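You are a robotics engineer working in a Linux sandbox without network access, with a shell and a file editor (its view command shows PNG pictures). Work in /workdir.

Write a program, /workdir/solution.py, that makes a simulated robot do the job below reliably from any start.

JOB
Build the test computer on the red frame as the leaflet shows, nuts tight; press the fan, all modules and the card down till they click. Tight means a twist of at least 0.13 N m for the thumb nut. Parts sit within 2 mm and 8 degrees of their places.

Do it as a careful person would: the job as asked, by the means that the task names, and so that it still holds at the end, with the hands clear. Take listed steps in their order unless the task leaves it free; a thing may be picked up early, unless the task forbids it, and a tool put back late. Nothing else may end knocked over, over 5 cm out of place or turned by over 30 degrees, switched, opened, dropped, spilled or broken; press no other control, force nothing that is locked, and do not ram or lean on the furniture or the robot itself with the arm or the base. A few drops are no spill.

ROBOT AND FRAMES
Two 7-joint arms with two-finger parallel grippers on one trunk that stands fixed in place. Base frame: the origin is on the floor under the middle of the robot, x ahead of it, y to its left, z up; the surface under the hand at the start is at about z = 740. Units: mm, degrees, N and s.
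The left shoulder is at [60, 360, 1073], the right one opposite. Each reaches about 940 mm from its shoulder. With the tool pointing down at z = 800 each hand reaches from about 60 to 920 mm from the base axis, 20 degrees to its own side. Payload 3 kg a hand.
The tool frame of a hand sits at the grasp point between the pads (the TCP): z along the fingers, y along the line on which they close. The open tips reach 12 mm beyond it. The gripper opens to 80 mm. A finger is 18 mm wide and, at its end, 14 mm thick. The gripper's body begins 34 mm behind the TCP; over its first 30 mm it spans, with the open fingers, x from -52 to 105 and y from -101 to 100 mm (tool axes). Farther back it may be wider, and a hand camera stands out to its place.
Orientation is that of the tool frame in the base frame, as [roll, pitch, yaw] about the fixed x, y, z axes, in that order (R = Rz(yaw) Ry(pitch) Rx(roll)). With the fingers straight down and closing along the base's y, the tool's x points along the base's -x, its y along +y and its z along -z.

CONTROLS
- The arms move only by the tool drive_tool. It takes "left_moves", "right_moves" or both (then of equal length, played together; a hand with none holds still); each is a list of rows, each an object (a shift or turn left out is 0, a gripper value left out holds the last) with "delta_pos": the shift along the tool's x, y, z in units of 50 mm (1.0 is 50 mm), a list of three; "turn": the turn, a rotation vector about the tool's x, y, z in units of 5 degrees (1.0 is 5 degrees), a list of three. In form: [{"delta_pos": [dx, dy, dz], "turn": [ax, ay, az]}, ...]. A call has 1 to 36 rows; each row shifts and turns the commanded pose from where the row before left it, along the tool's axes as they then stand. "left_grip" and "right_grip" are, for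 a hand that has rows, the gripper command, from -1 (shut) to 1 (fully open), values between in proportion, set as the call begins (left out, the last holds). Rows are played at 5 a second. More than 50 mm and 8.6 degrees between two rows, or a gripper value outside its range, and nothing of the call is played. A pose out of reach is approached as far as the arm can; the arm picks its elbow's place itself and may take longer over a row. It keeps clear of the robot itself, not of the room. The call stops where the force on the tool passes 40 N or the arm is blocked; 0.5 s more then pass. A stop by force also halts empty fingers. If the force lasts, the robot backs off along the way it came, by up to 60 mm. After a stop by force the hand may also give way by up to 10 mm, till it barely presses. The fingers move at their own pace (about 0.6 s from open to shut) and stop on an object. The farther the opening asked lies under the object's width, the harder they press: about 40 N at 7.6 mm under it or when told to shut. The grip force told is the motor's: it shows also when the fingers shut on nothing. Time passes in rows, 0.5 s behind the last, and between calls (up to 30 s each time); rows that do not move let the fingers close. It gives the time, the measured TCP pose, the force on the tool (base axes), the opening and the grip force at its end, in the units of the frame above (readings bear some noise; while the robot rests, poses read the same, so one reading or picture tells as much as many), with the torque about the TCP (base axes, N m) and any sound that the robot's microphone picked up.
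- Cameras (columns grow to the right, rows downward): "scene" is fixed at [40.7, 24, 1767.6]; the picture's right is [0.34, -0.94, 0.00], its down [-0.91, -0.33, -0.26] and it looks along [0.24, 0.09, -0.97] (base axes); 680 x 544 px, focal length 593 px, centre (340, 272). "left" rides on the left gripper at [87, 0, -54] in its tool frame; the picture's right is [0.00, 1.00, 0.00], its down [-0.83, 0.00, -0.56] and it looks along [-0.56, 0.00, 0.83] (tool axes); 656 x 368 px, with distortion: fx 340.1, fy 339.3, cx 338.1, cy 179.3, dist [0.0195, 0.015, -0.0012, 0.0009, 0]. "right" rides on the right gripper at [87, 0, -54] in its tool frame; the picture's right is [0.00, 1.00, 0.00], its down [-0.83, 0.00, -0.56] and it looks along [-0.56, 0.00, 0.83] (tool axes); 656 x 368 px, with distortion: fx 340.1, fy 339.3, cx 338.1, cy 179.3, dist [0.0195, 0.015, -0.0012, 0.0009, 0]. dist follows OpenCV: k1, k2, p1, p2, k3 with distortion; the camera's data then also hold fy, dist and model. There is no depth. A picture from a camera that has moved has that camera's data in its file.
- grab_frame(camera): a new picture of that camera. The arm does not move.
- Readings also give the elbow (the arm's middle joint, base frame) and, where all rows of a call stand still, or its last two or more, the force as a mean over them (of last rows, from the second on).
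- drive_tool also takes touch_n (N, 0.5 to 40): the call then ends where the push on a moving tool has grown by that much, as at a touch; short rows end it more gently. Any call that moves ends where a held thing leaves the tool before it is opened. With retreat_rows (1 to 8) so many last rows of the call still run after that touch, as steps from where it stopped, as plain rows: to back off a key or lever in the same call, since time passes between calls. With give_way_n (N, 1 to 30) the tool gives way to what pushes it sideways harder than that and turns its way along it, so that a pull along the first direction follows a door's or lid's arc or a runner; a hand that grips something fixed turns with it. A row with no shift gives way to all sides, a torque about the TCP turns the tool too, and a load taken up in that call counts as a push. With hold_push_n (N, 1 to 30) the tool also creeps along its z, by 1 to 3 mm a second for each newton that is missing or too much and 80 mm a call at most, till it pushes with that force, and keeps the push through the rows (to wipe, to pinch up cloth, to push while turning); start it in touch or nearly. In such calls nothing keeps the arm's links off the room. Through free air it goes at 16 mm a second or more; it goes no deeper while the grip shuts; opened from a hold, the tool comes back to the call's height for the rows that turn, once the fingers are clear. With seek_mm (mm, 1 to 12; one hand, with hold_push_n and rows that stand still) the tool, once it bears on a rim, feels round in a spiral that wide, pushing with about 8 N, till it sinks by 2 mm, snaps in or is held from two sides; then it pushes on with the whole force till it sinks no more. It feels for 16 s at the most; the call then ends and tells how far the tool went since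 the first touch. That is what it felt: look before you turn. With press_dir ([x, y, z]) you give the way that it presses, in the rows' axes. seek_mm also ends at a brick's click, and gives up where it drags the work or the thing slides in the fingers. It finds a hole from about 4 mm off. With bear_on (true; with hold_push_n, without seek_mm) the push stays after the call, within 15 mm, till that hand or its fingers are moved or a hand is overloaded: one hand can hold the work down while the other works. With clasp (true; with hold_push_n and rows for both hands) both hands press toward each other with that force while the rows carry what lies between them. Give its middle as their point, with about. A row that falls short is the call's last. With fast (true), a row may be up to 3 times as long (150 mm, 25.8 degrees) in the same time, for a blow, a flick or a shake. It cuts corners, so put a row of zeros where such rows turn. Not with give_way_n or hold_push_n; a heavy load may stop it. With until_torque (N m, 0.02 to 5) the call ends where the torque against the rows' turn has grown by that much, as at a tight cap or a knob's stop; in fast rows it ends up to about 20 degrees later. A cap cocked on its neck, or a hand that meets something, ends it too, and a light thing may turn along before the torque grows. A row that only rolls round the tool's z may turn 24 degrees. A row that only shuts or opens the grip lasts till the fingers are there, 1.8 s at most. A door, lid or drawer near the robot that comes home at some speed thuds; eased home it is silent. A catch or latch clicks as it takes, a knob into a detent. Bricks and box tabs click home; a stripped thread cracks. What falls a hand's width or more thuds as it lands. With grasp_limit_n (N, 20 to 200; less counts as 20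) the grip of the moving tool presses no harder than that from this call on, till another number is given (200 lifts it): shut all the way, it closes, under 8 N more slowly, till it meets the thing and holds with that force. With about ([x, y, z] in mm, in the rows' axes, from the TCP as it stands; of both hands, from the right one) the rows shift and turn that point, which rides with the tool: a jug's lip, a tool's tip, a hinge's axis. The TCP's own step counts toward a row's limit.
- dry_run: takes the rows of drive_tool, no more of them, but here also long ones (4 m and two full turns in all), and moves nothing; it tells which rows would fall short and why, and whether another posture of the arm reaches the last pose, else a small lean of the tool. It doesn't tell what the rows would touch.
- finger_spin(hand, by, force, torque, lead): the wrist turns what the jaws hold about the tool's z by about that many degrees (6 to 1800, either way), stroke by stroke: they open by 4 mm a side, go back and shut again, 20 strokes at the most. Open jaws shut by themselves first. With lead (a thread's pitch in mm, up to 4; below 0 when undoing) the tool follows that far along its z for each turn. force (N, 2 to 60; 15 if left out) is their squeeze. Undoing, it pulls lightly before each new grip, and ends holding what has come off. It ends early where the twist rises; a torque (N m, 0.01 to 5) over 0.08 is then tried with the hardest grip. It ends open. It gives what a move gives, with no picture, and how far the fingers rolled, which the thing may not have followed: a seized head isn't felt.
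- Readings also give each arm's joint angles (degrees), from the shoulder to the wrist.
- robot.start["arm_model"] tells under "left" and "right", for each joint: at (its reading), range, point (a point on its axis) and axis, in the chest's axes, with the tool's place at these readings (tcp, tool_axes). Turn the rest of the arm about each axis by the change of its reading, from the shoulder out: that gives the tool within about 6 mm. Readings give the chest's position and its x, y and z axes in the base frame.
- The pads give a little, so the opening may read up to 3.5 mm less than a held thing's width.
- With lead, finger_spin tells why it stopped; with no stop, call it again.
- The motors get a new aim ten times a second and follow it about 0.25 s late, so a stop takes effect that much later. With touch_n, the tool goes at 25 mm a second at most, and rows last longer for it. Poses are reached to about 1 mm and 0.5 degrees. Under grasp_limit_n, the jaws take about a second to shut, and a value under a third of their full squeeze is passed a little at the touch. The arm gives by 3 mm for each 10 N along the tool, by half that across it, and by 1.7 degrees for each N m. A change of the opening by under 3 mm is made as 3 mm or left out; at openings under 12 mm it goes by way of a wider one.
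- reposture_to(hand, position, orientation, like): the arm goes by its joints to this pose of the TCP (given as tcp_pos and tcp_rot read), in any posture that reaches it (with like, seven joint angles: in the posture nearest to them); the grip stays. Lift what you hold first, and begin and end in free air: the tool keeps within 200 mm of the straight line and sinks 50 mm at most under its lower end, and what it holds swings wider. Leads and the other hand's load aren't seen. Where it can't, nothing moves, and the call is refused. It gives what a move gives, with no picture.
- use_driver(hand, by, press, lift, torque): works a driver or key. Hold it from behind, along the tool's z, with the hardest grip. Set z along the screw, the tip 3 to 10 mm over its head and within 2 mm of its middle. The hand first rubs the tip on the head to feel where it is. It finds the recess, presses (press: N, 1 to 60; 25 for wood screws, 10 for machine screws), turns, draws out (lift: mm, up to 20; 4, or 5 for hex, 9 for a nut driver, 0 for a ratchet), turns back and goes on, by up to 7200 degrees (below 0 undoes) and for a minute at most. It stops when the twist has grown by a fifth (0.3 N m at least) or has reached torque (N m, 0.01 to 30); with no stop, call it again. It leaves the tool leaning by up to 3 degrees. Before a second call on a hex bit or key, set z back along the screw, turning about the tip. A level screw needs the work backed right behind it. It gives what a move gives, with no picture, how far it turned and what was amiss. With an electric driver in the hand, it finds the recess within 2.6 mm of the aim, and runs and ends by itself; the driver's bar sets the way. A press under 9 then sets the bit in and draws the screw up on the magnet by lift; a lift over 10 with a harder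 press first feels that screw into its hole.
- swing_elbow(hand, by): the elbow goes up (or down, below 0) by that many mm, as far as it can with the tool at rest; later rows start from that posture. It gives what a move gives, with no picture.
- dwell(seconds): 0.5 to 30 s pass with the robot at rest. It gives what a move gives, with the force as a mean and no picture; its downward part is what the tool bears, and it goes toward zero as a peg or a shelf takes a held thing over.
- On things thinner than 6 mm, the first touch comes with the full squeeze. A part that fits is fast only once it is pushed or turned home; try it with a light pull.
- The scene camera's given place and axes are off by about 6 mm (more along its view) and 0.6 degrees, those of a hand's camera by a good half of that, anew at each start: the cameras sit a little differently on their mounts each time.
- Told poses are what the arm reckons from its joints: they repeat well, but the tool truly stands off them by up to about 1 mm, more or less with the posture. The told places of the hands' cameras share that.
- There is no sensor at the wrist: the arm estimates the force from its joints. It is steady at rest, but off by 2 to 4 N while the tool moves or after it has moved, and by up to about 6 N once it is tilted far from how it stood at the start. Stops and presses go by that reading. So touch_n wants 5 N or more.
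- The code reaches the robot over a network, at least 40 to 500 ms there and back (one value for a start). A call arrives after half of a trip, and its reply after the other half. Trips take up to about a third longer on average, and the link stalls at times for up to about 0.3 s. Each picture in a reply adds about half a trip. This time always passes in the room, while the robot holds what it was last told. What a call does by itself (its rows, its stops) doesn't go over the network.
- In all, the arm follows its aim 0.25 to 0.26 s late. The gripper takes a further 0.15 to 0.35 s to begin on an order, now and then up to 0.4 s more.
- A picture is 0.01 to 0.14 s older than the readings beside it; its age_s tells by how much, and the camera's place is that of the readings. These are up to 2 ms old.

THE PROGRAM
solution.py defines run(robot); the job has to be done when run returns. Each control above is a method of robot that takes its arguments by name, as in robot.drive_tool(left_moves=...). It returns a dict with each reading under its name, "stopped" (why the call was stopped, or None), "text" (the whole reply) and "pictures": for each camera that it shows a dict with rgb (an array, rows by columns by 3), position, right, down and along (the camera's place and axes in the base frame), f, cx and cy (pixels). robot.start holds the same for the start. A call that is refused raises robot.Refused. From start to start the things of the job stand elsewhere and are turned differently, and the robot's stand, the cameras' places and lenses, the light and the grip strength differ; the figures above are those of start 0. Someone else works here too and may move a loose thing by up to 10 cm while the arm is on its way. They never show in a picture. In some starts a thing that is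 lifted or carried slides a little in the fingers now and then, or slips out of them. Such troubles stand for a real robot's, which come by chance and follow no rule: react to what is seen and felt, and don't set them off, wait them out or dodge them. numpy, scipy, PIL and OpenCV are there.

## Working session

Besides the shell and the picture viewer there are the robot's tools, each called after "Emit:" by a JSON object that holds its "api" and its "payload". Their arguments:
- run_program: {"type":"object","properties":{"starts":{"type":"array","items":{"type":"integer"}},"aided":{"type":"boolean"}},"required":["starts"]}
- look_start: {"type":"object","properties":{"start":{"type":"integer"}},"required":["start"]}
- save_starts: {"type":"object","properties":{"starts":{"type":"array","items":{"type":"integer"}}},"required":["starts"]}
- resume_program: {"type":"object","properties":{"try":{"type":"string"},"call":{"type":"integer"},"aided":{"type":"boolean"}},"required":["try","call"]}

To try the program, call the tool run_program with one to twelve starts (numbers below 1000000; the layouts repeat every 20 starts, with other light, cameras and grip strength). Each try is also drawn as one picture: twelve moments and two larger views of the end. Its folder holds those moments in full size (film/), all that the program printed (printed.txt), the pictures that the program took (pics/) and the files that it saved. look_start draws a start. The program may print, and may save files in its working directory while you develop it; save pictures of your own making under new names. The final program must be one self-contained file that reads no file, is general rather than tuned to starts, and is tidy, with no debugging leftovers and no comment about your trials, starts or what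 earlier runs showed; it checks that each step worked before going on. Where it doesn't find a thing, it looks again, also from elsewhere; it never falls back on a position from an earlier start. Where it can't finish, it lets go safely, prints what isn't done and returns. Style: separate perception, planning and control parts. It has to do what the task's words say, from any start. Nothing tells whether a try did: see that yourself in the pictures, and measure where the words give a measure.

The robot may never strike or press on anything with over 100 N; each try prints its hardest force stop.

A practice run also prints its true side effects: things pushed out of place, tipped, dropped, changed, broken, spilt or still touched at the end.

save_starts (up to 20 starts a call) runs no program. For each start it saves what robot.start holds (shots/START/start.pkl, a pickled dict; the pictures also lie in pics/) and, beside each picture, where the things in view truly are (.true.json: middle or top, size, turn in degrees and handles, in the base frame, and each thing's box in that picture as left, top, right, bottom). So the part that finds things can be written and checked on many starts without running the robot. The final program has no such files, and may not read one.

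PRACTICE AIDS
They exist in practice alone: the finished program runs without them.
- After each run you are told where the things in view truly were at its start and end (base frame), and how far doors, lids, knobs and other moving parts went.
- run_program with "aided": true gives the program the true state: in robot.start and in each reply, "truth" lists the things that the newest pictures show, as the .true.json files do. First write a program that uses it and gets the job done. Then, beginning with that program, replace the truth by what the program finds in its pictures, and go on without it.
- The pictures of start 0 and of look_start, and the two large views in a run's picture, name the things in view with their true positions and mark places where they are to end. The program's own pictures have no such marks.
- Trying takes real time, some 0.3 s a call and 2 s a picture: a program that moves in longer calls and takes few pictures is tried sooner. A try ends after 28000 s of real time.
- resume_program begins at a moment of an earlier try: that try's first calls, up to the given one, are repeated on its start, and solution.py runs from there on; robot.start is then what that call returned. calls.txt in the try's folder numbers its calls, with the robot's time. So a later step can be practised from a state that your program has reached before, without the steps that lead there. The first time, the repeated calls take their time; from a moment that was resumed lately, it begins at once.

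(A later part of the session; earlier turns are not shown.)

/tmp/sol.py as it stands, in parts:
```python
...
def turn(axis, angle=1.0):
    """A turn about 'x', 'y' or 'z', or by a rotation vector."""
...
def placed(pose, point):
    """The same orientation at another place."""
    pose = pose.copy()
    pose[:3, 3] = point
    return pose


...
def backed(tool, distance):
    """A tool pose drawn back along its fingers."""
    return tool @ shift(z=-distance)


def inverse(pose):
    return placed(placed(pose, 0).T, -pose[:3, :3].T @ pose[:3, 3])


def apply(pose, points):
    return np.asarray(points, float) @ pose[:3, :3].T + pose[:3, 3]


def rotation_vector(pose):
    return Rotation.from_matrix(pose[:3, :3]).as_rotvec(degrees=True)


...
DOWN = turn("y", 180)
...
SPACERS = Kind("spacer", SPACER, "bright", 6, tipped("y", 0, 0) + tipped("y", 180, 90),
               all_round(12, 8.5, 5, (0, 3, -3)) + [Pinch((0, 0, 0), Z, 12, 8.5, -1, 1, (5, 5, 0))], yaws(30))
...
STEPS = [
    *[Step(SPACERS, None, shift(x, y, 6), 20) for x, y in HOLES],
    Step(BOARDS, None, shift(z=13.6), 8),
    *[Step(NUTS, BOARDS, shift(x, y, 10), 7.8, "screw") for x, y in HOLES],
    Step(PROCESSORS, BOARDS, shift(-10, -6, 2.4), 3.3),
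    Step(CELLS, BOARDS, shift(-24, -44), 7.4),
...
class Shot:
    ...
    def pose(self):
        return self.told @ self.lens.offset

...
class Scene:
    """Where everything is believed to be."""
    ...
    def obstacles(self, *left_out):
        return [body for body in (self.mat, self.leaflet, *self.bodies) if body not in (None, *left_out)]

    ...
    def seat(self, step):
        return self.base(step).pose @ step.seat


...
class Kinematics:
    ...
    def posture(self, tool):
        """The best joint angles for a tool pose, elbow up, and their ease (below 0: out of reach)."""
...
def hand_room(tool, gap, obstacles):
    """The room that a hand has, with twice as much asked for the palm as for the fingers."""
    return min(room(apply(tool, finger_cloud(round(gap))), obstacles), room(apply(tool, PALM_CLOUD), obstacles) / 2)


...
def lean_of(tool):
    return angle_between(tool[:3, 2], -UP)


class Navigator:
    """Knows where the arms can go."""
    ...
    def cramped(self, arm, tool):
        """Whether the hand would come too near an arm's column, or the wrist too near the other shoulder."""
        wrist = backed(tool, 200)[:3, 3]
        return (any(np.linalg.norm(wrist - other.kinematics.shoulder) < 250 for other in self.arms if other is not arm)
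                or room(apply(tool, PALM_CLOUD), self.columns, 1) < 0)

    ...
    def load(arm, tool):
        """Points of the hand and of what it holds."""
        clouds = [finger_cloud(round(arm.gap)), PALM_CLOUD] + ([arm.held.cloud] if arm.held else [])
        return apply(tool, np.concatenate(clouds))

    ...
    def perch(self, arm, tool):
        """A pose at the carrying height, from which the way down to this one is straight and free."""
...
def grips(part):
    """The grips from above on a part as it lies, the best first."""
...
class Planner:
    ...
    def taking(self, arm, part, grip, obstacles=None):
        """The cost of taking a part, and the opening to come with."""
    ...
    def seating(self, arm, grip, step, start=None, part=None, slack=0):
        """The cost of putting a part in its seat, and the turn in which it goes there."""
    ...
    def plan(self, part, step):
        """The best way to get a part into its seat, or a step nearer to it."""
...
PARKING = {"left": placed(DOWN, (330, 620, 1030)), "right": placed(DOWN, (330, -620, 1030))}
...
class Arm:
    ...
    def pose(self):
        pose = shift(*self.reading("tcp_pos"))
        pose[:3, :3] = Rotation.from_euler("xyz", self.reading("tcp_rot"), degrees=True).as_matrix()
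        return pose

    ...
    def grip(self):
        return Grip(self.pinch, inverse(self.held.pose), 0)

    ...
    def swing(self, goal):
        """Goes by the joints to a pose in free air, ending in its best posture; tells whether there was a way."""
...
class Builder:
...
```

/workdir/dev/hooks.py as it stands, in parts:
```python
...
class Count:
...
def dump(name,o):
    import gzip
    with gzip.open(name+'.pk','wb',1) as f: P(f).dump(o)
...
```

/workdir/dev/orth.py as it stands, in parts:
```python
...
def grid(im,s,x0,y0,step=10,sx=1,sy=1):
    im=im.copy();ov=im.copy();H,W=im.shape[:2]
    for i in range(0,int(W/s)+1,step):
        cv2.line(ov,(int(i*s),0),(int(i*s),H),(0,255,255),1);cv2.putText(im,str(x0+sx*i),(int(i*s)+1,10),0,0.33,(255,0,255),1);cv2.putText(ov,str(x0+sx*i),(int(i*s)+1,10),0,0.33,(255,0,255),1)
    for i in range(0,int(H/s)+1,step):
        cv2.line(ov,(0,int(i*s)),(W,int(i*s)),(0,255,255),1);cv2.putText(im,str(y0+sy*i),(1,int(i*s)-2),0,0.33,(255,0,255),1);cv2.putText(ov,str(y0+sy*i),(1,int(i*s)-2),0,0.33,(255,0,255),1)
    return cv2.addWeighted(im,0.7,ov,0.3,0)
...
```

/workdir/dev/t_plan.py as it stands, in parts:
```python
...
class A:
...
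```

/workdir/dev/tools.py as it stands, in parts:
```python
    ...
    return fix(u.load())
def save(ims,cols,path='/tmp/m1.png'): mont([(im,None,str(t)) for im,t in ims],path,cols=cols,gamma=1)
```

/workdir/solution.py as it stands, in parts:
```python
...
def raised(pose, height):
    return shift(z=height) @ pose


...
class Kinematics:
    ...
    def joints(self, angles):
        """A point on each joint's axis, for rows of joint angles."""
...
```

```bash
cd /workdir; cat > /tmp/a.py <<'EOF'
from t_plan import *
from collections import Counter
i,call,sc,A_,_=load('032_start120/state03')
st=pickle.load(open('/workdir/runs/032_start120/start.pkl','rb'));arms=[A(s,st) for s in ('right','left')];nav=Navigator(sc,arms);pl=Planner(nav)
nm=lambda o:next((n for n in ('mat','leaflet','frame','holders') if getattr(sc,n) is o),None) or o.kind.name
who=lambda tool,gap,obs:min((round(float(hand_room(tool,gap,[o])),1),nm(o)) for o in obs)
print(sc.frame.pose[:3,3], arms[1].kinematics.low,arms[1].kinematics.high,arms[0].kinematics.low,arms[0].kinematics.high, [a.kinematics.axes[6]@a.kinematics.tool[:3,2] for a in arms])
for p in sc.loose:
    if p.kind is SPACERS:
        print(p.middle,p.tilt,p.score, apply(inverse(sc.frame.pose),p.middle))
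        G=grips(p);print(len(G))
        ok=sorted([(round(pl.taking(a,p,g)[0],1),a.side[0],int(lean_of(p.pose@g.pose)),j) for j,g in enumerate(G) for a in arms if who(p.pose@g.pose,12,sc.obstacles(p))[0]>0.2]);print(len(ok))
        for c,s,l,j in ok[:14]:
            t=p.pose@G[j].pose;a=arms[s=='l'];print(c,s,l,'x',t[:3,0],'z',t[:3,2],G[j].pinch.pose[:3,3],'seat',pl.seating(a,G[j],STEPS[3],t,p)[0],a.kinematics.posture(t)[0])
        P=pl.plan(p,STEPS[3]);t=p.pose@P.grip.pose;print(P.cost,t,P.arm.kinematics.posture(t),P.arm.kinematics.posture(backed(t,50)))
        t=nav.perch(P.arm,backed(t,50));print(t,P.arm.kinematics.posture(t))
        print(sc.seat(STEPS[3])[:3,3],[min(pl.seating(a,g,STEPS[3],None,p)[0] for g in G[:12]) for a in arms])
EOF
dev/py /tmp/a.py; ls dev; sed -n 1,30p runs/022*/printed.txt | cut -c1-300
```

```text
[426.32 177.34 757.25] [-164.  -99. -164.   35. -164.  -33. -209.] [164.  99. 164. 174. 164. 179. 119.] [-164.  -99. -164.   35. -164.  -33. -209.] [164.  99. 164. 174. 164. 179. 119.] [np.float64(1.0), np.float64(-1.0000000000000002)]
[229.85 196.64 745.08] 0.0 0.6359129933003186 [ -19.2  -196.45  -12.52]
4680
386
15.0 l 22 x [-0.85 -0.36 -0.38] z [ 0.35  0.15 -0.92] [-2.12 -2.12 -0.  ] seat inf [ 69.47  28.29  11.9  172.93  63.32 -31.09  45.  ]
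15.0 l 22 x [0.85 0.36 0.38] z [ 0.35  0.15 -0.92] [-2.12 -2.12 -0.  ] seat inf [  69.5    28.3    11.89  172.92   63.33  -31.08 -135.  ]
inf l 0 x [-0.93  0.37  0.  ] z [ 0.  0. -1.] [0. 0. 0.] seat 0.290063970684618 [ 89.64  32.43 -57.59 169.37 -74.37 -28.04  87.  ]
inf l 0 x [ 0.93 -0.37  0.  ] z [ 0.  0. -1.] [0. 0. 0.] seat 0.290063970684618 [ 89.65  32.43 -57.59 169.37 -74.36 -28.04 -93.  ]
inf l 0 x [-0.99 -0.14  0.  ] z [ 0.  0. -1.] [0. 0. 0.] seat 0.29006397068463385 [ -1.69  32.18  57.42 169.45  74.2  -27.8  -13.  ]
inf l 0 x [0.99 0.14 0.  ] z [ 0.  0. -1.] [0. 0. 0.] seat 0.29006397068463385 [ 89.64  32.42 -57.58 169.37 -74.36 -28.03 -63.  ]
inf l 0 x [-0.79 -0.62  0.  ] z [ 0.  0. -1.] [0. 0. 0.] seat 0.29006397068463946 [ -1.7   32.19  57.43 169.45  74.2  -27.81  17.  ]
inf l 0 x [0.79 0.62 0.  ] z [ 0.  0. -1.] [0. 0. 0.] seat 0.2900639706846395 [ 89.64  32.42 -57.58 169.37 -74.37 -28.03 -33.  ]
inf l 0 x [-0.37 -0.93  0.  ] z [ 0.  0. -1.] [0. 0. 0.] seat 0.29006397068464485 [  89.66   32.44  -57.6   169.37  -74.36  -28.06 -183.  ]
inf l 0 x [0.37 0.93 0.  ] z [ 0.  0. -1.] [0. 0. 0.] seat 0.29006397068464485 [ 89.63  32.42 -57.58 169.37 -74.37 -28.03  -3.  ]
inf l 0 x [ 0.14 -0.99  0.  ] z [ 0.  0. -1.] [-0.  0.  0.] seat 0.4893084043154627 [  89.66   32.44  -57.6   169.38  -74.36  -28.06 -153.  ]
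inf l 0 x [-0.14  0.99  0.  ] z [ 0.  0. -1.] [-0.  0.  0.] seat 0.29006397068463524 [ 89.63  32.42 -57.58 169.37 -74.37 -28.03  27.  ]
inf l 0 x [ 0.62 -0.79  0.  ] z [ 0.  0. -1.] [-0.  0.  0.] seat 0.2900639706846299 [  89.66   32.44  -57.6   169.38  -74.36  -28.05 -123.  ]
inf l 0 x [-0.62  0.79  0.  ] z [ 0.  0. -1.] [-0.  0.  0.] seat 0.2900639706846299 [ 89.63  32.42 -57.58 169.37 -74.37 -28.04  57.  ]
23.83926373740458 [[  0.85   0.39   0.35 224.1 ]
 [  0.36  -0.92   0.15 194.2 ]
 [  0.38   0.    -0.92 758.93]
 [  0.     0.     0.     1.  ]] (array([  69.5 ,   28.3 ,   11.89,  172.92,   63.33,  -31.08, -135.  ]), 6.8910756436044664) (array([  80.72,   16.35,   10.27,  169.17,   99.9 ,  -23.75, -165.  ]), 10.804433517438788)
[[  0.85   0.39   0.35 258.14]
 [  0.36  -0.92   0.15 125.64]
 [  0.38   0.    -0.92 882.53]
 [  0.     0.     0.     1.  ]] (array([ 56.42, -18.15,  -3.3 , 171.86, -50.12,  30.4 , -59.  ]), 8.81363983793565)
[348.3   99.36 763.23] [np.float64(0.3500000000000114), np.float64(0.3500000000000114)]
ba.py
base.py
base2.py
build.sh
dm.py
e.py
geo.py
hooks.py
kin.py
mk
mont.py
orth.py
ov
py
sub.py
t_find.py
t_plan.py
t_sv.py
tools.py
v.py
v2.py
v3.py
x_common.py
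park [ 330.  620. 1030.] True [   1.8  311.1 1391.1]
(291, 360, 910) 90 [ 71.  48.   2.  70.  -2.  62. -17.] right hand would fall short: row 12 (row 12: the arm would meet the other arm; short by 12.0 mm and 0.0 degrees; no clear posture reaches the last pose from here; it does with the tool turned by [11.0, 11.0, 0.0] degrees about the base axes)
   swing False
(291, 360, 910) 0 [71. 48.  2. 70. -2. 62. 73.] right hand would fall short: row 12 (row 12: the arm would meet the other arm; short by 12.0 mm and 0.0 degrees; no clear posture reaches the last pose from here; it does with the tool turned by [11.0, 11.0, 0.0] degrees about the base axes)
   swing False
(291, 360, 910) 180 [  71.   48.    2.   70.   -2.   62. -107.] right hand would fall short: row 12 (row 12: the arm would meet the other arm; short by 12.0 mm and 0.0 degrees; no clear posture reaches the last pose from here; it does with the tool turned by [15.0, 0.0, 0.0] degrees about the base a
   swing False
(230, 420, 900) 90 [ 79.  63.  -2.  44.   2.  73. -13.] right hand would fall short: row 9, 10, 11, 12 (row 9: the arm would meet the other arm; short by 20.0 mm and 0.0 degrees; no clear posture reaches the last pose from here)
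   swing False
(291, 360, 770) 90 [ 71.  61.   2.  67.  -2.  51. -17.] every row is in reach
park [ 170.  800. 1060.] True [  52.1  359.3 1399.1]
(291, 360, 910) 90 [ 71.  48.   2.  70.  -2.  62. -17.] right hand would fall short: row 12 (row 12: the arm would meet the other arm; short by 23.0 mm and 0.0 degrees; no clear posture reaches the last pose from here; it does with the tool turned by [15.0, 0.0, 0.0] degrees about the base axes)
   swing False
(291, 360, 910) 0 [71. 48.  2. 70. -2. 62. 73.] right hand would fall short: row 12 (row 12: the arm would meet the other arm; short by 23.0 mm and 0.0 degrees; no clear posture reaches the last pose from here; it does with the tool turned by [21.0, 21.0, 0.0] degrees about the base axes)
   swing False
(291, 360, 910) 180 [  71.   48.    2.   70.   -2.   62. -107.] right hand would fall short: row 12 (row 12: the arm would meet the other arm; short by 23.0 mm and 0.0 degrees; no clear posture reaches the last pose from here; it does with the tool turned by [15.0, 0.0, 0.0] degrees about the base a
   swing False
(230, 420, 900) 90 [ 79.  63.  -2.  44.   2.  73. -13.] right hand would fall short: row 9, 10, 11, 12 (row 9: the arm would meet the other arm; short by 20.0 mm and 0.0 degrees; no clear posture reaches the last pose from here)
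   swing False
(291, 360, 770) 90 [ 71.  61.   2.  67.  -2.  51. -17.] every row is in reach
```

```bash
cd /workdir; cat > /tmp/a.py <<'EOF'
from t_plan import *
part,shot,sc,_=load(glob.glob('/workdir/runs/032_start127/reloc039[4-9].pk')[0][14:-3])
st=pickle.load(open('/workdir/runs/032_start127/start.pkl','rb'));arms=[A(s,st) for s in ('right','left')];nav=Navigator(sc,arms);pl=Planner(nav)
def tell(a,t,tag):
    q,e=a.kinematics.posture(t);J=a.kinematics.joints(q)
    print(tag,a.side,t[:3,3],'z',t[:3,2],'x',t[:3,0],q,'%.1f'%e,'elbow',J[3].round(),'wrist',J[4].round(),J[6].round())
for k in range(3):
    P=pl.plan(part,STEPS[8]);t=part.pose@P.grip.pose;a=P.arm;print(P.cost)
    tell(a,t,'grip');tell(a,nav.perch(a,backed(t,50)),'perch')
    t2=raised(P.rest@P.grip.pose,25);tell(a,t2,'rest');tell(a,nav.perch(a,t2),'perch')
    pl.failed.append((a,t))
EOF
dev/py /tmp/a.py; ls runs/02[2-4]*; cat runs/023*/solution.py | tail -45
```

```text
13.836565079873989
grip right [ 279.86 -117.34  765.95] z [ 0.5   0.   -0.87] x [-0.87 -0.   -0.5 ] [105.39  34.27 -28.66 168.92  30.98 -27.99  53.  ] 9.1 elbow [  35. -120. 1293.] wrist [ 131. -188.  919.] [ 230. -118.  853.]
perch right [270.52 -97.94 882.89] z [ 0.5   0.   -0.87] x [-0.87 -0.   -0.5 ] [ 10.39 -19.82  43.39 171.04 -63.16  11.66 115.  ] 5.6 elbow [  -0. -313. 1391.] wrist [ 200. -178. 1081.] [221. -98. 970.]
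rest right [264.01  81.17 790.27] z [ 0.61 -0.35 -0.71] x [ 0.61 -0.35  0.71] [ 79.09  29.7   -2.06 125.94 -53.6   55.37 -29.  ] 16.8 elbow [ 106. -136. 1307.] wrist [163.  90. 991.] [203. 117. 861.]
perch right [278.76  60.99 882.85] z [ 0.61 -0.35 -0.71] x [ 0.61 -0.35  0.71] [ 77.6   14.78  -2.04 132.55 -51.04  60.16 -37.  ] 16.8 elbow [  97. -204. 1358.] wrist [ 169.   63. 1079.] [218.  96. 954.]
16.987794257974997
grip left [ 279.86 -117.34  765.95] z [ 0.5   0.   -0.87] x [-0.87 -0.   -0.5 ] [110.8   39.16 -40.43 133.2  -30.77  10.21 109.  ] 13.0 elbow [  22.  109. 1278.] wrist [201. -34. 960.] [ 230. -118.  853.]
perch left [ 254.86 -117.43  882.89] z [ 0.5   0.   -0.87] x [-0.87 -0.   -0.5 ] [118.3   16.7  -45.98 137.73 -38.93  27.56 109.  ] 12.4 elbow [  43.  204. 1359.] wrist [ 176.  -35. 1077.] [ 205. -118.  969.]
rest left [264.01  74.75 790.27] z [ 0.61  0.35 -0.71] x [0.61 0.35 0.71] [ 76.03  16.07  -6.55 151.9  -68.17  46.58 -17.  ] 16.3 elbow [ 109.  201. 1354.] wrist [176.  54. 996.] [203.  39. 861.]
perch left [264.01  74.75 882.85] z [ 0.61  0.35 -0.71] x [0.61 0.35 0.71] [ 90.52  -2.74 -19.48 156.81 -58.94  55.41 -31.  ] 15.1 elbow [  87.  297. 1392.] wrist [ 161.   67. 1083.] [203.  39. 954.]
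18.687554916287095
grip right [ 277.79 -117.35  764.36] z [ 0.71  0.   -0.71] x [0.71 0.   0.71] [ 131.15   52.71  -36.54  168.17   35.28  -26.92 -107.  ] 9.2 elbow [ -95. -108. 1212.] wrist [ 113. -202.  892.] [ 207. -118.  835.]
perch right [257.47 -97.5  882.85] z [ 0.71  0.   -0.71] x [0.71 0.   0.71] [ 23.66 -17.82  41.6  170.03 -85.28  28.58 -35.  ] 6.8 elbow [   3. -325. 1393.] wrist [ 162. -148. 1080.] [187. -98. 954.]
rest right [265.81  75.78 791.86] z [ 0.43  0.25 -0.87] x [-0.75 -0.43 -0.5 ] [ 92.37  31.59  -9.25 142.93  59.19 -22.79  -5.  ] 16.1 elbow [  64. -125. 1300.] wrist [107.  -7. 927.] [223.  51. 878.]
perch right [265.81  75.78 882.89] z [ 0.43  0.25 -0.87] x [-0.75 -0.43 -0.5 ] [ 96.32   8.09 -35.58 145.56 -79.57  10.89 109.  ] 13.4 elbow [  96. -244. 1377.] wrist [ 239.  -36. 1077.] [223.  51. 970.]
runs/022_start37:
calls.txt
film
film.png
log.txt
pics
printed.txt
solution.py

runs/023_start37:
calls.txt
film
film.png
log.txt
pics
printed.txt
solution.py

runs/024_start37:
base0184.pk
base0186.pk
base0259.pk
base0263.pk
base0265.pk
base0272.pk
base0274.pk
base0354.pk
base0358.pk
base0360.pk
base0367.pk
base0369.pk
base0447.pk
base0451.pk
base0453.pk
base0460.pk
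base0464.pk
base0534.pk
base0538.pk
base0540.pk
base0547.pk
base0549.pk
base0619.pk
base0623.pk
base0625.pk
base0632.pk
base0634.pk
base0700.pk
base0704.pk
base0706.pk
base0713.pk
base0715.pk
base0802.pk
base0806.pk
base0808.pk
base0815.pk
base0817.pk
base0884.pk
base0888.pk
base0890.pk
base0897.pk
base0899.pk
base0971.pk
base0975.pk
base0977.pk
base0984.pk
base0987.pk
base1054.pk
base1058.pk
base1060.pk
base1067.pk
base1069.pk
base1158.pk
base1162.pk
base1164.pk
base1171.pk
base1173.pk
base1256.pk
base1260.pk
base1262.pk
base1269.pk
base1271.pk
base1346.pk
base1350.pk
base1352.pk
base1359.pk
base1361.pk
base1429.pk
base1433.pk
base1435.pk
calls.txt
d0184_b_frame.jpg
d0186_b_frame.jpg
d0188_r_board.jpg
d0190_r_board.jpg
d0197_h_board.jpg
d0199_h_board.jpg
d0252_h_board.jpg
d0259_b_frame.jpg
d0259_s_board.jpg
d0263_b_frame.jpg
d0263_s_board.jpg
d0265_b_frame.jpg
d0265_s_board.jpg
d0272_b_frame.jpg
d0274_b_frame.jpg
d0276_r_board.jpg
d0278_r_board.jpg
d0283_h_board.jpg
d0285_h_board.jpg
d0347_h_board.jpg
d0354_b_frame.jpg
d0354_s_board.jpg
d0358_b_frame.jpg
d0358_s_board.jpg
d0360_b_frame.jpg
d0360_s_board.jpg
d0367_b_frame.jpg
d0369_b_frame.jpg
d0371_r_board.jpg
d0373_r_board.jpg
d0380_h_board.jpg
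d0382_h_board.jpg
d0439_h_board.jpg
d0447_b_frame.jpg
d0447_s_board.jpg
d0451_b_frame.jpg
d0451_s_board.jpg
d0453_b_frame.jpg
d0453_s_board.jpg
d0460_b_frame.jpg
d0464_b_frame.jpg
d0466_r_board.jpg
d0468_r_board.jpg
d0474_h_board.jpg
d0476_h_board.jpg
d0526_h_board.jpg
d0534_b_frame.jpg
d0534_s_board.jpg
d0538_b_frame.jpg
d0538_s_board.jpg
d0540_b_frame.jpg
d0540_s_board.jpg
d0547_b_frame.jpg
d0549_b_frame.jpg
d0551_r_board.jpg
d0553_r_board.jpg
d0558_h_board.jpg
d0560_h_board.jpg
d0609_h_board.jpg
d0619_b_frame.jpg
d0619_s_board.jpg
d0623_b_frame.jpg
d0623_s_board.jpg
d0625_b_frame.jpg
d0625_s_board.jpg
d0632_b_frame.jpg
d0634_b_frame.jpg
d0636_r_board.jpg
d0638_r_board.jpg
d0645_h_board.jpg
d0647_h_board.jpg
d0690_h_board.jpg
d0700_b_frame.jpg
d0700_s_board.jpg
d0704_b_frame.jpg
d0704_s_board.jpg
d0706_b_frame.jpg
d0706_s_board.jpg
d0713_b_frame.jpg
d0715_b_frame.jpg
d0717_r_board.jpg
d0719_r_board.jpg
d0728_h_board.jpg
d0730_h_board.jpg
d0795_h_board.jpg
d0802_b_frame.jpg
d0802_s_board.jpg
d0806_b_frame.jpg
d0806_s_board.jpg
d0808_b_frame.jpg
d0808_s_board.jpg
d0815_b_frame.jpg
d0817_b_frame.jpg
d0819_r_board.jpg
d0821_r_board.jpg
d0826_h_board.jpg
d0828_h_board.jpg
d0875_h_board.jpg
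d0884_b_frame.jpg
d0884_s_board.jpg
d0888_b_frame.jpg
d0888_s_board.jpg
d0890_b_frame.jpg
d0890_s_board.jpg
d0897_b_frame.jpg
d0899_b_frame.jpg
d0901_r_board.jpg
d0903_r_board.jpg
d0908_h_board.jpg
d0910_h_board.jpg
d0963_h_board.jpg
d0971_b_frame.jpg
d0971_s_board.jpg
d0975_b_frame.jpg
d0975_s_board.jpg
d0977_b_frame.jpg
d0977_s_board.jpg
d0984_b_frame.jpg
d0987_b_frame.jpg
d0989_r_board.jpg
d0991_r_board.jpg
d0997_h_board.jpg
d0999_h_board.jpg
d1042_h_board.jpg
d1054_b_frame.jpg
d1054_s_board.jpg
d1058_b_frame.jpg
d1058_s_board.jpg
d1060_b_frame.jpg
d1060_s_board.jpg
d1067_b_frame.jpg
d1069_b_frame.jpg
d1071_r_board.jpg
d1073_r_board.jpg
d1080_h_board.jpg
d1082_h_board.jpg
d1147_h_board.jpg
d1158_b_frame.jpg
d1158_s_board.jpg
d1162_b_frame.jpg
d1162_s_board.jpg
d1164_b_frame.jpg
d1164_s_board.jpg
d1171_b_frame.jpg
d1173_b_frame.jpg
d1175_r_board.jpg
d1177_r_board.jpg
d1184_h_board.jpg
d1186_h_board.jpg
d1246_h_board.jpg
d1256_b_frame.jpg
d1256_s_board.jpg
d1260_b_frame.jpg
d1260_s_board.jpg
d1262_b_frame.jpg
d1262_s_board.jpg
d1269_b_frame.jpg
d1271_b_frame.jpg
d1273_r_board.jpg
d1275_r_board.jpg
d1280_h_board.jpg
d1282_h_board.jpg
d1339_h_board.jpg
d1346_b_frame.jpg
d1346_s_board.jpg
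d1350_b_frame.jpg
d1350_s_board.jpg
d1352_b_frame.jpg
d1352_s_board.jpg
d1359_b_frame.jpg
d1361_b_frame.jpg
d1363_r_board.jpg
d1365_r_board.jpg
d1370_h_board.jpg
d1372_h_board.jpg
d1419_h_board.jpg
d1429_b_frame.jpg
d1429_s_board.jpg
d1433_b_frame.jpg
d1433_s_board.jpg
d1435_b_frame.jpg
d1435_s_board.jpg
film
film.png
held0197.pk
held0199.pk
held0252.pk
held0283.pk
held0285.pk
held0347.pk
held0380.pk
held0382.pk
held0439.pk
held0474.pk
held0476.pk
held0526.pk
held0558.pk
held0560.pk
held0609.pk
held0645.pk
held0647.pk
held0690.pk
held0728.pk
held0730.pk
held0795.pk
held0826.pk
held0828.pk
held0875.pk
held0908.pk
held0910.pk
held0963.pk
held0997.pk
held0999.pk
held1042.pk
held1080.pk
held1082.pk
held1147.pk
held1184.pk
held1186.pk
held1246.pk
held1280.pk
held1282.pk
held1339.pk
held1370.pk
held1372.pk
held1419.pk
log.txt
pics
printed.txt
reloc0188.pk
reloc0190.pk
reloc0276.pk
reloc0278.pk
reloc0371.pk
reloc0373.pk
reloc0466.pk
reloc0468.pk
reloc0551.pk
reloc0553.pk
reloc0636.pk
reloc0638.pk
reloc0717.pk
reloc0719.pk
reloc0819.pk
reloc0821.pk
reloc0901.pk
reloc0903.pk
reloc0989.pk
reloc0991.pk
reloc1071.pk
reloc1073.pk
reloc1175.pk
reloc1177.pk
reloc1273.pk
reloc1275.pk
reloc1363.pk
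reloc1365.pk
seat0259.pk
seat0263.pk
seat0265.pk
seat0354.pk
seat0358.pk
seat0360.pk
seat0447.pk
seat0451.pk
seat0453.pk
seat0534.pk
seat0538.pk
seat0540.pk
seat0619.pk
seat0623.pk
seat0625.pk
seat0700.pk
seat0704.pk
seat0706.pk
seat0802.pk
seat0806.pk
seat0808.pk
seat0884.pk
seat0888.pk
seat0890.pk
seat0971.pk
seat0975.pk
seat0977.pk
seat1054.pk
seat1058.pk
seat1060.pk
seat1158.pk
seat1162.pk
seat1164.pk
seat1256.pk
seat1260.pk
seat1262.pk
seat1346.pk
seat1350.pk
seat1352.pk
seat1429.pk
seat1433.pk
seat1435.pk
solution.py
start.pkl
state04.pk
stock0269.pk
stock0364.pk
stock0457.pk
stock0544.pk
stock0629.pk
stock0710.pk
stock0812.pk
stock0894.pk
stock0981.pk
stock1064.pk
stock1168.pk
stock1266.pk
stock1356.pk
def _(f,s,step):
    i=STEPS.index(step)
    if i<G.get('first',0) or i>LAST or i in SKIP: return
    for p in s.scene.loose: p.shots=[]
    dump('state%02d'%i,(i,G['calls'],s.scene,[(a.lens,a.mount,a.parked) for a in s.arms],[G['R'][k] for k in KEEP]))
    log('=== step',i,step.kind.name,'real %d'%(time.time()-G['t0']));G['depth']=1
    try: return f(s,step)
    finally: G['depth']=0
KEEP=['arm_model']
@around_(Surveyor,'survey')
def _(f,s):
    if not RESUME: return f(s)
    G['first'],G['calls'],sc,A,_=load(RESUME);s.scene.__dict__.update(sc.__dict__)
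    for a,(l,m,p) in zip(s.arms,A): a.lens,a.mount,a.parked=l,m,p
def run(robot):
    st=dict(robot.start)
    if RESUME:
        st=pickle.load(open(os.path.dirname(RESUME)+'/start.pkl','rb'));pics=st['pictures'];st.update(robot.start);st['pictures']=pics
    pickle.dump(st,open('start.pkl','wb'));G['R']=dict(st)
    try:
        b=Builder(Count(robot,st));G['b']=b;b.build();log('END real %d'%(time.time()-G['t0']))
    except Exception: log(traceback.format_exc());raise


def run(robot):
    import re
    G['R']=dict(robot.start);b=Builder(Count(robot,dict(robot.start)));R,L=b.arms
    def probe(A,start,goal):
        P=poses_between(A.pose,start,6)+poses_between(start,goal,30)[1:];rows=[{"delta_pos":((inverse(a)@c)[:3,3]/50).tolist(),"turn":(rotation_vector(inverse(a)@c)/5).tolist()} for a,c in zip(P,P[1:])]
        t=robot.dry_run(**{A.side+'_moves':rows})['text'];m=re.search(r'\(row (\d+): ([^;]*); short by ([\d.]+)',t)
        if not m: return 'free'
        i=int(m[1]);return '%s %s short %s'%(P[i][:3,3].round(),m[2][-22:],m[3])
    L.swing(PARKING['left']);R.swing(placed(DOWN,(380,100,950)))
    for z in (760,820,900):
      for yaw,pitch in ((0,0),(90,0),(0,25),(90,25)):
        T=turn('y',pitch)@turn('z',yaw)@DOWN
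        for y in (300,):
            print('R->Lbase',z,yaw,pitch,probe(R,placed(T,(340,y,z)),placed(T,(130,y,z))))
    for z in (760,900):
      for yaw in (0,90,180):
        T=turn('z',yaw)@DOWN;print('R->mast',z,yaw,probe(R,placed(T,(340,0,z)),placed(T,(100,0,z))))
    R.swing(PARKING['right']);L.swing(placed(DOWN,(400,360,950)))
    for z in (760,900):
      for yaw,pitch in ((0,30),(90,30),(-170,30),(0,15)):
        T=turn('y',pitch)@turn('z',yaw)@DOWN;print('L->own',z,yaw,pitch,probe(L,placed(T,(340,360,z)),placed(T,(130,360,z))))
```

```bash
cd /workdir; cat > /tmp/x.py <<'EOF'
def run(robot):
    G['R']=dict(robot.start);b=Builder(Count(robot,dict(robot.start)));R,L=b.arms
    rng=np.random.default_rng(int(abs(R.pose[0,3]*1000+L.pose[1,3]*77)));out=[];t0=time.time()
    for A,B in ((R,L),(L,R)):
        B.swing(PARKING[B.side]);A.swing(placed(DOWN,(400,-A.inward*100,950)));n=0
        while n<500:
            T=placed(turn('z',rng.uniform(0,360))@turn('y',rng.uniform(-50,50))@DOWN,(rng.uniform(200,330),rng.uniform(-400,500),rng.choice([755,800,885])+rng.uniform(-5,15)))
            q,e=A.kinematics.posture(T)
            if e<3: continue
            n+=1;m=inverse(A.pose)@T
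            try: t=robot.dry_run(**{A.side+'_moves':[{"delta_pos":(m[:3,3]/50).tolist(),"turn":(rotation_vector(m)/5).tolist()}]})['text']
            except robot.Refused as r: t='REF '+str(r)
            out.append((A.side,T,q,e,t))
        pickle.dump(out,open('dry.pkl','wb'))
    print(time.time()-t0)
EOF
dev/mk EXTRA=/tmp/x.py
```

```text
(no output)
```

Emit:
{"api": "run_program", "payload": {"starts": [1,2,3,4], "aided": true}}

```text
start 1: the program ran to its end; ended at 62 s after 1004 calls; force stops 0; side effects: none; picture: runs/033_start1/film.png
truly, at the start (base frame, mm): nylon spacer middle [394.0, 246.0, 754.0], turned -163.0 degrees; nylon spacer middle [372.0, 93.0, 746.0], turned -54.0 degrees; nylon spacer middle [449.0, -282.0, 754.0], turned 64.0 degrees; nylon spacer middle [459.0, 179.0, 754.0], turned -111.0 degrees; blue main board middle [661.0, 294.0, 768.0], turned 105.0 degrees; processor middle [441.0, 260.0, 757.0], turned -85.0 degrees; alloy heat sink middle [375.0, 175.0, 762.0], turned 49.0 degrees; test drive middle [616.0, -332.0, 783.0], turned -90.0 degrees; clock cell middle [566.0, -375.0, 758.0], turned 0.0 degrees; thumb nut middle [711.0, 6.0, 747.0], turned -82.0 degrees; thumb nut middle [414.0, -390.0, 755.0], turned 141.0 degrees; thumb nut middle [410.0, -348.0, 755.0], turned 36.0 degrees; thumb nut middle [370.0, -7.0, 749.0], turned 85.0 degrees; cooler fan middle [471.0, -366.0, 755.0], turned -86.0 degrees; green memory module middle [611.0, -230.0, 764.0], turned 0.0 degrees; green memory module middle [611.0, -276.0, 764.0], turned 0.0 degrees
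truly, at the end (base frame, mm): nylon spacer middle [394.0, 246.0, 754.0], turned -163.0 degrees; nylon spacer middle [372.0, 93.0, 746.0], turned -54.0 degrees; nylon spacer middle [449.0, -282.0, 754.0], turned 64.0 degrees; nylon spacer middle [459.0, 179.0, 754.0], turned -111.0 degrees; blue main board middle [661.0, 294.0, 768.0], turned 105.0 degrees; processor middle [441.0, 260.0, 757.0], turned -85.0 degrees; alloy heat sink middle [375.0, 175.0, 762.0], turned 49.0 degrees; test drive middle [616.0, -332.0, 783.0], turned -90.0 degrees; clock cell middle [566.0, -375.0, 758.0], turned 0.0 degrees; thumb nut middle [711.0, 6.0, 747.0], turned -82.0 degrees; thumb nut middle [414.0, -390.0, 755.0], turned 141.0 degrees; thumb nut middle [410.0, -348.0, 755.0], turned 36.0 degrees; thumb nut middle [370.0, -7.0, 749.0], turned 85.0 degrees; cooler fan middle [471.0, -366.0, 755.0], turned -86.0 degrees; green memory module middle [611.0, -230.0, 764.0], turned 0.0 degrees; green memory module middle [611.0, -276.0, 764.0], turned 0.0 degrees
182.0641622543335

start 2: the program ran to its end; ended at 132 s after 1004 calls; force stops 0; side effects: none; picture: runs/033_start2/film.png
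truly, at the start (base frame, mm): nylon spacer middle [394.0, 205.0, 754.0], turned 81.0 degrees; nylon spacer middle [294.0, -103.0, 754.0], turned -37.0 degrees; nylon spacer middle [295.0, 268.0, 754.0], turned 69.0 degrees; nylon spacer middle [610.0, -4.0, 746.0], turned -109.0 degrees; blue main board middle [588.0, 384.0, 766.0], turned 0.0 degrees; processor middle [341.0, 360.0, 757.0], turned -85.0 degrees; alloy heat sink middle [346.0, 272.0, 763.0], turned -93.0 degrees; test drive middle [516.0, -232.0, 783.0], turned -90.0 degrees; clock cell middle [466.0, -275.0, 758.0], turned 0.0 degrees; thumb nut middle [272.0, -160.0, 749.0], turned -91.0 degrees; thumb nut middle [354.0, 181.0, 755.0], turned -28.0 degrees; thumb nut middle [471.0, -313.0, 747.0], turned 83.0 degrees; thumb nut middle [328.0, 26.0, 755.0], turned 53.0 degrees; cooler fan middle [400.0, -279.0, 755.0], turned 19.0 degrees; green memory module middle [511.0, -130.0, 764.0], turned 0.0 degrees; green memory module middle [511.0, -176.0, 764.0], turned 0.0 degrees
truly, at the end (base frame, mm): nylon spacer middle [394.0, 205.0, 754.0], turned 81.0 degrees; nylon spacer middle [294.0, -103.0, 754.0], turned -37.0 degrees; nylon spacer middle [295.0, 268.0, 754.0], turned 69.0 degrees; nylon spacer middle [610.0, -4.0, 746.0], turned -109.0 degrees; blue main board middle [588.0, 384.0, 766.0], turned 0.0 degrees; processor middle [341.0, 360.0, 757.0], turned -85.0 degrees; alloy heat sink middle [346.0, 272.0, 763.0], turned -93.0 degrees; test drive middle [516.0, -232.0, 783.0], turned -90.0 degrees; clock cell middle [466.0, -275.0, 758.0], turned 0.0 degrees; thumb nut middle [272.0, -160.0, 749.0], turned -91.0 degrees; thumb nut middle [354.0, 181.0, 755.0], turned -28.0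 degrees; thumb nut middle [471.0, -313.0, 747.0], turned 83.0 degrees; thumb nut middle [328.0, 26.0, 755.0], turned 53.0 degrees; cooler fan middle [400.0, -279.0, 755.0], turned 19.0 degrees; green memory module middle [511.0, -130.0, 764.0], turned 0.0 degrees; green memory module middle [511.0, -176.0, 764.0], turned 0.0 degrees
222.07838034629822

start 3: the program ran to its end; ended at 430 s after 1004 calls; force stops 0; side effects: none; picture: runs/033_start3/film.png
truly, at the start (base frame, mm): nylon spacer middle [220.0, 68.0, 746.0], turned 138.0 degrees; nylon spacer middle [221.0, 123.0, 746.0], turned 34.0 degrees; nylon spacer middle [306.0, -51.0, 754.0], turned -63.0 degrees; nylon spacer middle [300.0, 284.0, 754.0], turned -137.0 degrees; blue main board middle [410.0, 450.0, 766.0], turned 31.0 degrees; processor middle [291.0, 410.0, 757.0], turned -85.0 degrees; alloy heat sink middle [231.0, 320.0, 763.0], turned -177.0 degrees; test drive middle [466.0, -182.0, 783.0], turned -90.0 degrees; clock cell middle [416.0, -225.0, 758.0], turned 0.0 degrees; thumb nut middle [335.0, 280.0, 755.0], turned 51.0 degrees; thumb nut middle [221.0, -253.0, 747.0], turned 47.0 degrees; thumb nut middle [293.0, 215.0, 755.0], turned 44.0 degrees; thumb nut middle [426.0, -262.0, 747.0], turned 70.0 degrees; cooler fan middle [342.0, -230.0, 755.0], turned -105.0 degrees; green memory module middle [461.0, -80.0, 764.0], turned 0.0 degrees; green memory module middle [461.0, -126.0, 764.0], turned 0.0 degrees
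truly, at the end (base frame, mm): nylon spacer middle [220.0, 68.0, 746.0], turned 138.0 degrees; nylon spacer middle [221.0, 123.0, 746.0], turned 34.0 degrees; nylon spacer middle [306.0, -51.0, 754.0], turned -63.0 degrees; nylon spacer middle [300.0, 284.0, 754.0], turned -137.0 degrees; blue main board middle [410.0, 450.0, 766.0], turned 31.0 degrees; processor middle [291.0, 410.0, 757.0], turned -85.0 degrees; alloy heat sink middle [231.0, 320.0, 763.0], turned -177.0 degrees; test drive middle [466.0, -182.0, 783.0], turned -90.0 degrees; clock cell middle [416.0, -225.0, 758.0], turned 0.0 degrees; thumb nut middle [335.0, 280.0, 755.0], turned 51.0 degrees; thumb nut middle [221.0, -253.0, 747.0], turned 47.0 degrees; thumb nut middle [293.0, 215.0, 755.0], turned 44.0 degrees; thumb nut middle [426.0, -262.0, 747.0], turned 70.0 degrees; cooler fan middle [342.0, -230.0, 755.0], turned -105.0 degrees; green memory module middle [461.0, -80.0, 764.0], turned 0.0 degrees; green memory module middle [461.0, -126.0, 764.0], turned 0.0 degrees
405.30028080940247

start 4: the program ran to its end; ended at 418 s after 1004 calls; force stops 0; side effects: none; picture: runs/033_start4/film.png
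truly, at the start (base frame, mm): nylon spacer middle [447.0, 410.0, 754.0], turned 28.0 degrees; nylon spacer middle [459.0, 128.0, 754.0], turned -168.0 degrees; nylon spacer middle [430.0, 157.0, 754.0], turned -119.0 degrees; nylon spacer middle [693.0, 283.0, 754.0], turned -137.0 degrees; blue main board middle [696.0, 480.0, 765.0], turned 89.0 degrees; processor middle [441.0, 460.0, 757.0], turned -85.0 degrees; alloy heat sink middle [375.0, 374.0, 762.0], turned -23.0 degrees; test drive middle [616.0, -132.0, 783.0], turned -90.0 degrees; clock cell middle [566.0, -175.0, 758.0], turned 0.0 degrees; thumb nut middle [583.0, 382.0, 757.0], turned 26.0 degrees; thumb nut middle [448.0, 37.0, 755.0], turned 167.0 degrees; thumb nut middle [708.0, 55.0, 747.0], turned -75.0 degrees; thumb nut middle [373.0, 90.0, 747.0], turned 67.0 degrees; cooler fan middle [512.0, -214.0, 753.0], turned 14.0 degrees; green memory module middle [611.0, -30.0, 764.0], turned 0.0 degrees; green memory module middle [611.0, -76.0, 764.0], turned 0.0 degrees
truly, at the end (base frame, mm): nylon spacer middle [447.0, 410.0, 754.0], turned 28.0 degrees; nylon spacer middle [459.0, 128.0, 754.0], turned -168.0 degrees; nylon spacer middle [430.0, 157.0, 754.0], turned -119.0 degrees; nylon spacer middle [693.0, 283.0, 754.0], turned -137.0 degrees; blue main board middle [696.0, 480.0, 765.0], turned 89.0 degrees; processor middle [441.0, 460.0, 757.0], turned -85.0 degrees; alloy heat sink middle [375.0, 374.0, 762.0], turned -23.0 degrees; test drive middle [616.0, -132.0, 783.0], turned -90.0 degrees; clock cell middle [566.0, -175.0, 758.0], turned 0.0 degrees; thumb nut middle [583.0, 382.0, 757.0], turned 26.0 degrees; thumb nut middle [448.0, 37.0, 755.0], turned 167.0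 degrees; thumb nut middle [708.0, 55.0, 747.0], turned -75.0 degrees; thumb nut middle [373.0, 90.0, 747.0], turned 67.0 degrees; cooler fan middle [512.0, -214.0, 753.0], turned 14.0 degrees; green memory module middle [611.0, -30.0, 764.0], turned 0.0 degrees; green memory module middle [611.0, -76.0, 764.0], turned 0.0 degrees
373.90316343307495
```

```bash
cd /workdir
cat > /tmp/a.py <<'EOF'
from t_plan import *
import re
from collections import Counter
D=sum([pickle.load(open(f,'rb')) for f in glob.glob('/workdir/runs/033*/dry.pkl')],[])
c=Counter(re.sub(r'-?[\d.]+','#',d[4])[:230] for d in D)
for k,v in c.most_common(14): print(v,k)
EOF
dev/py /tmp/a.py
```

```text
2882 every row is in reach
141 right hand would fall short: row # (row #: the arm would meet the other arm; short by # mm and # degrees; no clear posture reaches the last pose from here; it does with the tool turned by [#, #, #] degrees about the base axes)
125 left hand would fall short: row # (row #: joint # at its end (# is at the shoulder); short by # mm and # degrees; another posture of the arm reaches the last pose)
107 right hand would fall short: row # (row #: joint # at its end (# is at the shoulder); short by # mm and # degrees; another posture of the arm reaches the last pose)
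103 left hand would fall short: row # (row #: the arm would meet the other arm; short by # mm and # degrees; no clear posture reaches the last pose from here; it does with the tool turned by [#, #, #] degrees about the base axes)
85 right hand would fall short: row # (row #: the arm would meet the other arm; short by # mm and # degrees; another posture of the arm reaches the last pose)
69 right hand would fall short: row # (row #: the arm would meet the robot's body; short by # mm and # degrees; another posture of the arm reaches the last pose)
69 left hand would fall short: row # (row #: joint #, # at its end (# is at the shoulder); short by # mm and # degrees; another posture of the arm reaches the last pose)
66 right hand would fall short: row # (row #: joint #, # at its end (# is at the shoulder); short by # mm and # degrees; another posture of the arm reaches the last pose)
63 right hand would fall short: row # (row #: the arm would meet the other arm; short by # mm and # degrees; no clear posture reaches the last pose from here)
62 left hand would fall short: row # (row #: the arm would meet the robot's body; short by # mm and # degrees; another posture of the arm reaches the last pose)
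62 left hand would fall short: row # (row #: the arm would meet the other arm; short by # mm and # degrees; another posture of the arm reaches the last pose)
41 left hand would fall short: row # (row #: the arm would meet the other arm; short by # mm and # degrees; no clear posture reaches the last pose from here)
39 left hand would fall short: row # (row #: the arm would meet the robot's body; short by # mm and # degrees; no clear posture reaches the last pose from here; it does with the tool turned by [#, #, #] degrees about the base axes)
```

```bash
cd /workdir; cat > /tmp/a.py <<'EOF'
from t_plan import *
import matplotlib; matplotlib.use('Agg'); import matplotlib.pyplot as plt
D=sum([pickle.load(open(f,'rb')) for f in glob.glob('/workdir/runs/033*/dry.pkl')],[])
st=pickle.load(open('/workdir/runs/032_start127/start.pkl','rb'));arms={s:A(s,st) for s in ('right','left')};nav=Navigator(Scene(),list(arms.values()))
bad=np.array(['no clear' in d[4] for d in D]);other=np.array(['other arm' in d[4] for d in D]);alt=np.array(['another post' in d[4] for d in D])
cr=np.array([nav.cramped(arms[d[0]],d[1]) for d in D]);e=np.array([d[3] for d in D])
print('bad',bad.sum(),'cramped&bad',(cr&bad).sum(),'cramped&ok',(cr&~bad).sum(),'missed',(~cr&bad).sum(),'missed e>5',(~cr&bad&(e>5)).sum(),'n ok',(~cr&(e>5)).sum())
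fig,ax=plt.subplots(2,3,figsize=(18,11))
for k,back in enumerate((140,200,260)):
    W=np.array([backed(d[1],back)[:3,3]*(1,arms[d[0]].inward,1) for d in D])
    for r,(lo,hi) in enumerate(((0,985),(985,2000))):
        m=(W[:,2]>lo+(back-200)*.8)&(W[:,2]<hi+(back-200)*.8)
        a=ax[r,k];a.scatter(W[m&~bad&~alt,1],W[m&~bad&~alt,0],c='g',s=4);a.scatter(W[m&alt,1],W[m&alt,0],c='y',s=6);a.scatter(W[m&bad&other,1],W[m&bad&other,0],c='r',s=10);a.scatter(W[m&bad&~other,1],W[m&bad&~other,0],c='b',s=10);a.set_aspect('equal');a.grid();a.set_title(f'back {back} z {lo}-{hi}')
plt.tight_layout();plt.savefig('/tmp/m1.png',dpi=90)
EOF
dev/py /tmp/a.py
```

```text
Traceback (most recent call last):
  File "/tmp/a.py", line 2, in <module>
    import matplotlib; matplotlib.use('Agg'); import matplotlib.pyplot as plt
    ^^^^^^^^^^^^^^^^^
ModuleNotFoundError: No module named 'matplotlib'
```

```bash
cd /workdir; cat > /tmp/a.py <<'EOF'
from t_plan import *
D=sum([pickle.load(open(f,'rb')) for f in glob.glob('/workdir/runs/033*/dry.pkl')],[])
st=pickle.load(open('/workdir/runs/032_start127/start.pkl','rb'));arms={s:A(s,st) for s in ('right','left')};nav=Navigator(Scene(),list(arms.values()))
bad=np.array(['no clear' in d[4] for d in D]);other=np.array(['other arm' in d[4] for d in D]);alt=np.array(['another post' in d[4] for d in D])
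cr=np.array([nav.cramped(arms[d[0]],d[1]) for d in D]);e=np.array([d[3] for d in D])
print('bad',bad.sum(),'cramped&bad',(cr&bad).sum(),'cramped&ok',(cr&~bad).sum(),'missed',(~cr&bad).sum(),'missed e>5',(~cr&bad&(e>5)).sum(),'n ok',(~cr&(e>5)).sum())
ims=[]
W=np.array([backed(d[1],200)[:3,3]*(1,arms[d[0]].inward,1) for d in D]) if hasattr(arms['left'],'inward') else np.array([backed(d[1],200)[:3,3]*(1,1 if d[0]=='right' else -1,1) for d in D])
for lo,hi in ((0,930),(930,1010),(1010,2000)):
    im=np.full((420,1100,3),255,np.uint8)
    for x in range(0,500,100): cv2.line(im,(0,420-x),(1100,420-x),(200,200,200))
    for y in range(-500,600,100): cv2.line(im,(y+520,0),(y+520,420),(200,200,200) if y else (0,0,0))
    for y in (-360,360): cv2.circle(im,(y+520,360),20,(0,0,0))
    for w,b,o,a,c in zip(W,bad,other,alt,cr):
        if lo<w[2]<hi: cv2.circle(im,(int(w[1]+520),int(420-w[0])),3 if b else 2,((255,0,0) if o else (0,0,255)) if b else (200,170,0) if a else (0,160,0),1 if c else -1)
    ims.append(im)
from PIL import Image
Image.fromarray(np.vstack(ims)).save('/tmp/m1.png')
EOF
dev/py /tmp/a.py
```

```text
bad 473 cramped&bad 455 cramped&ok 331 missed 18 missed e>5 18 n ok 3157
```

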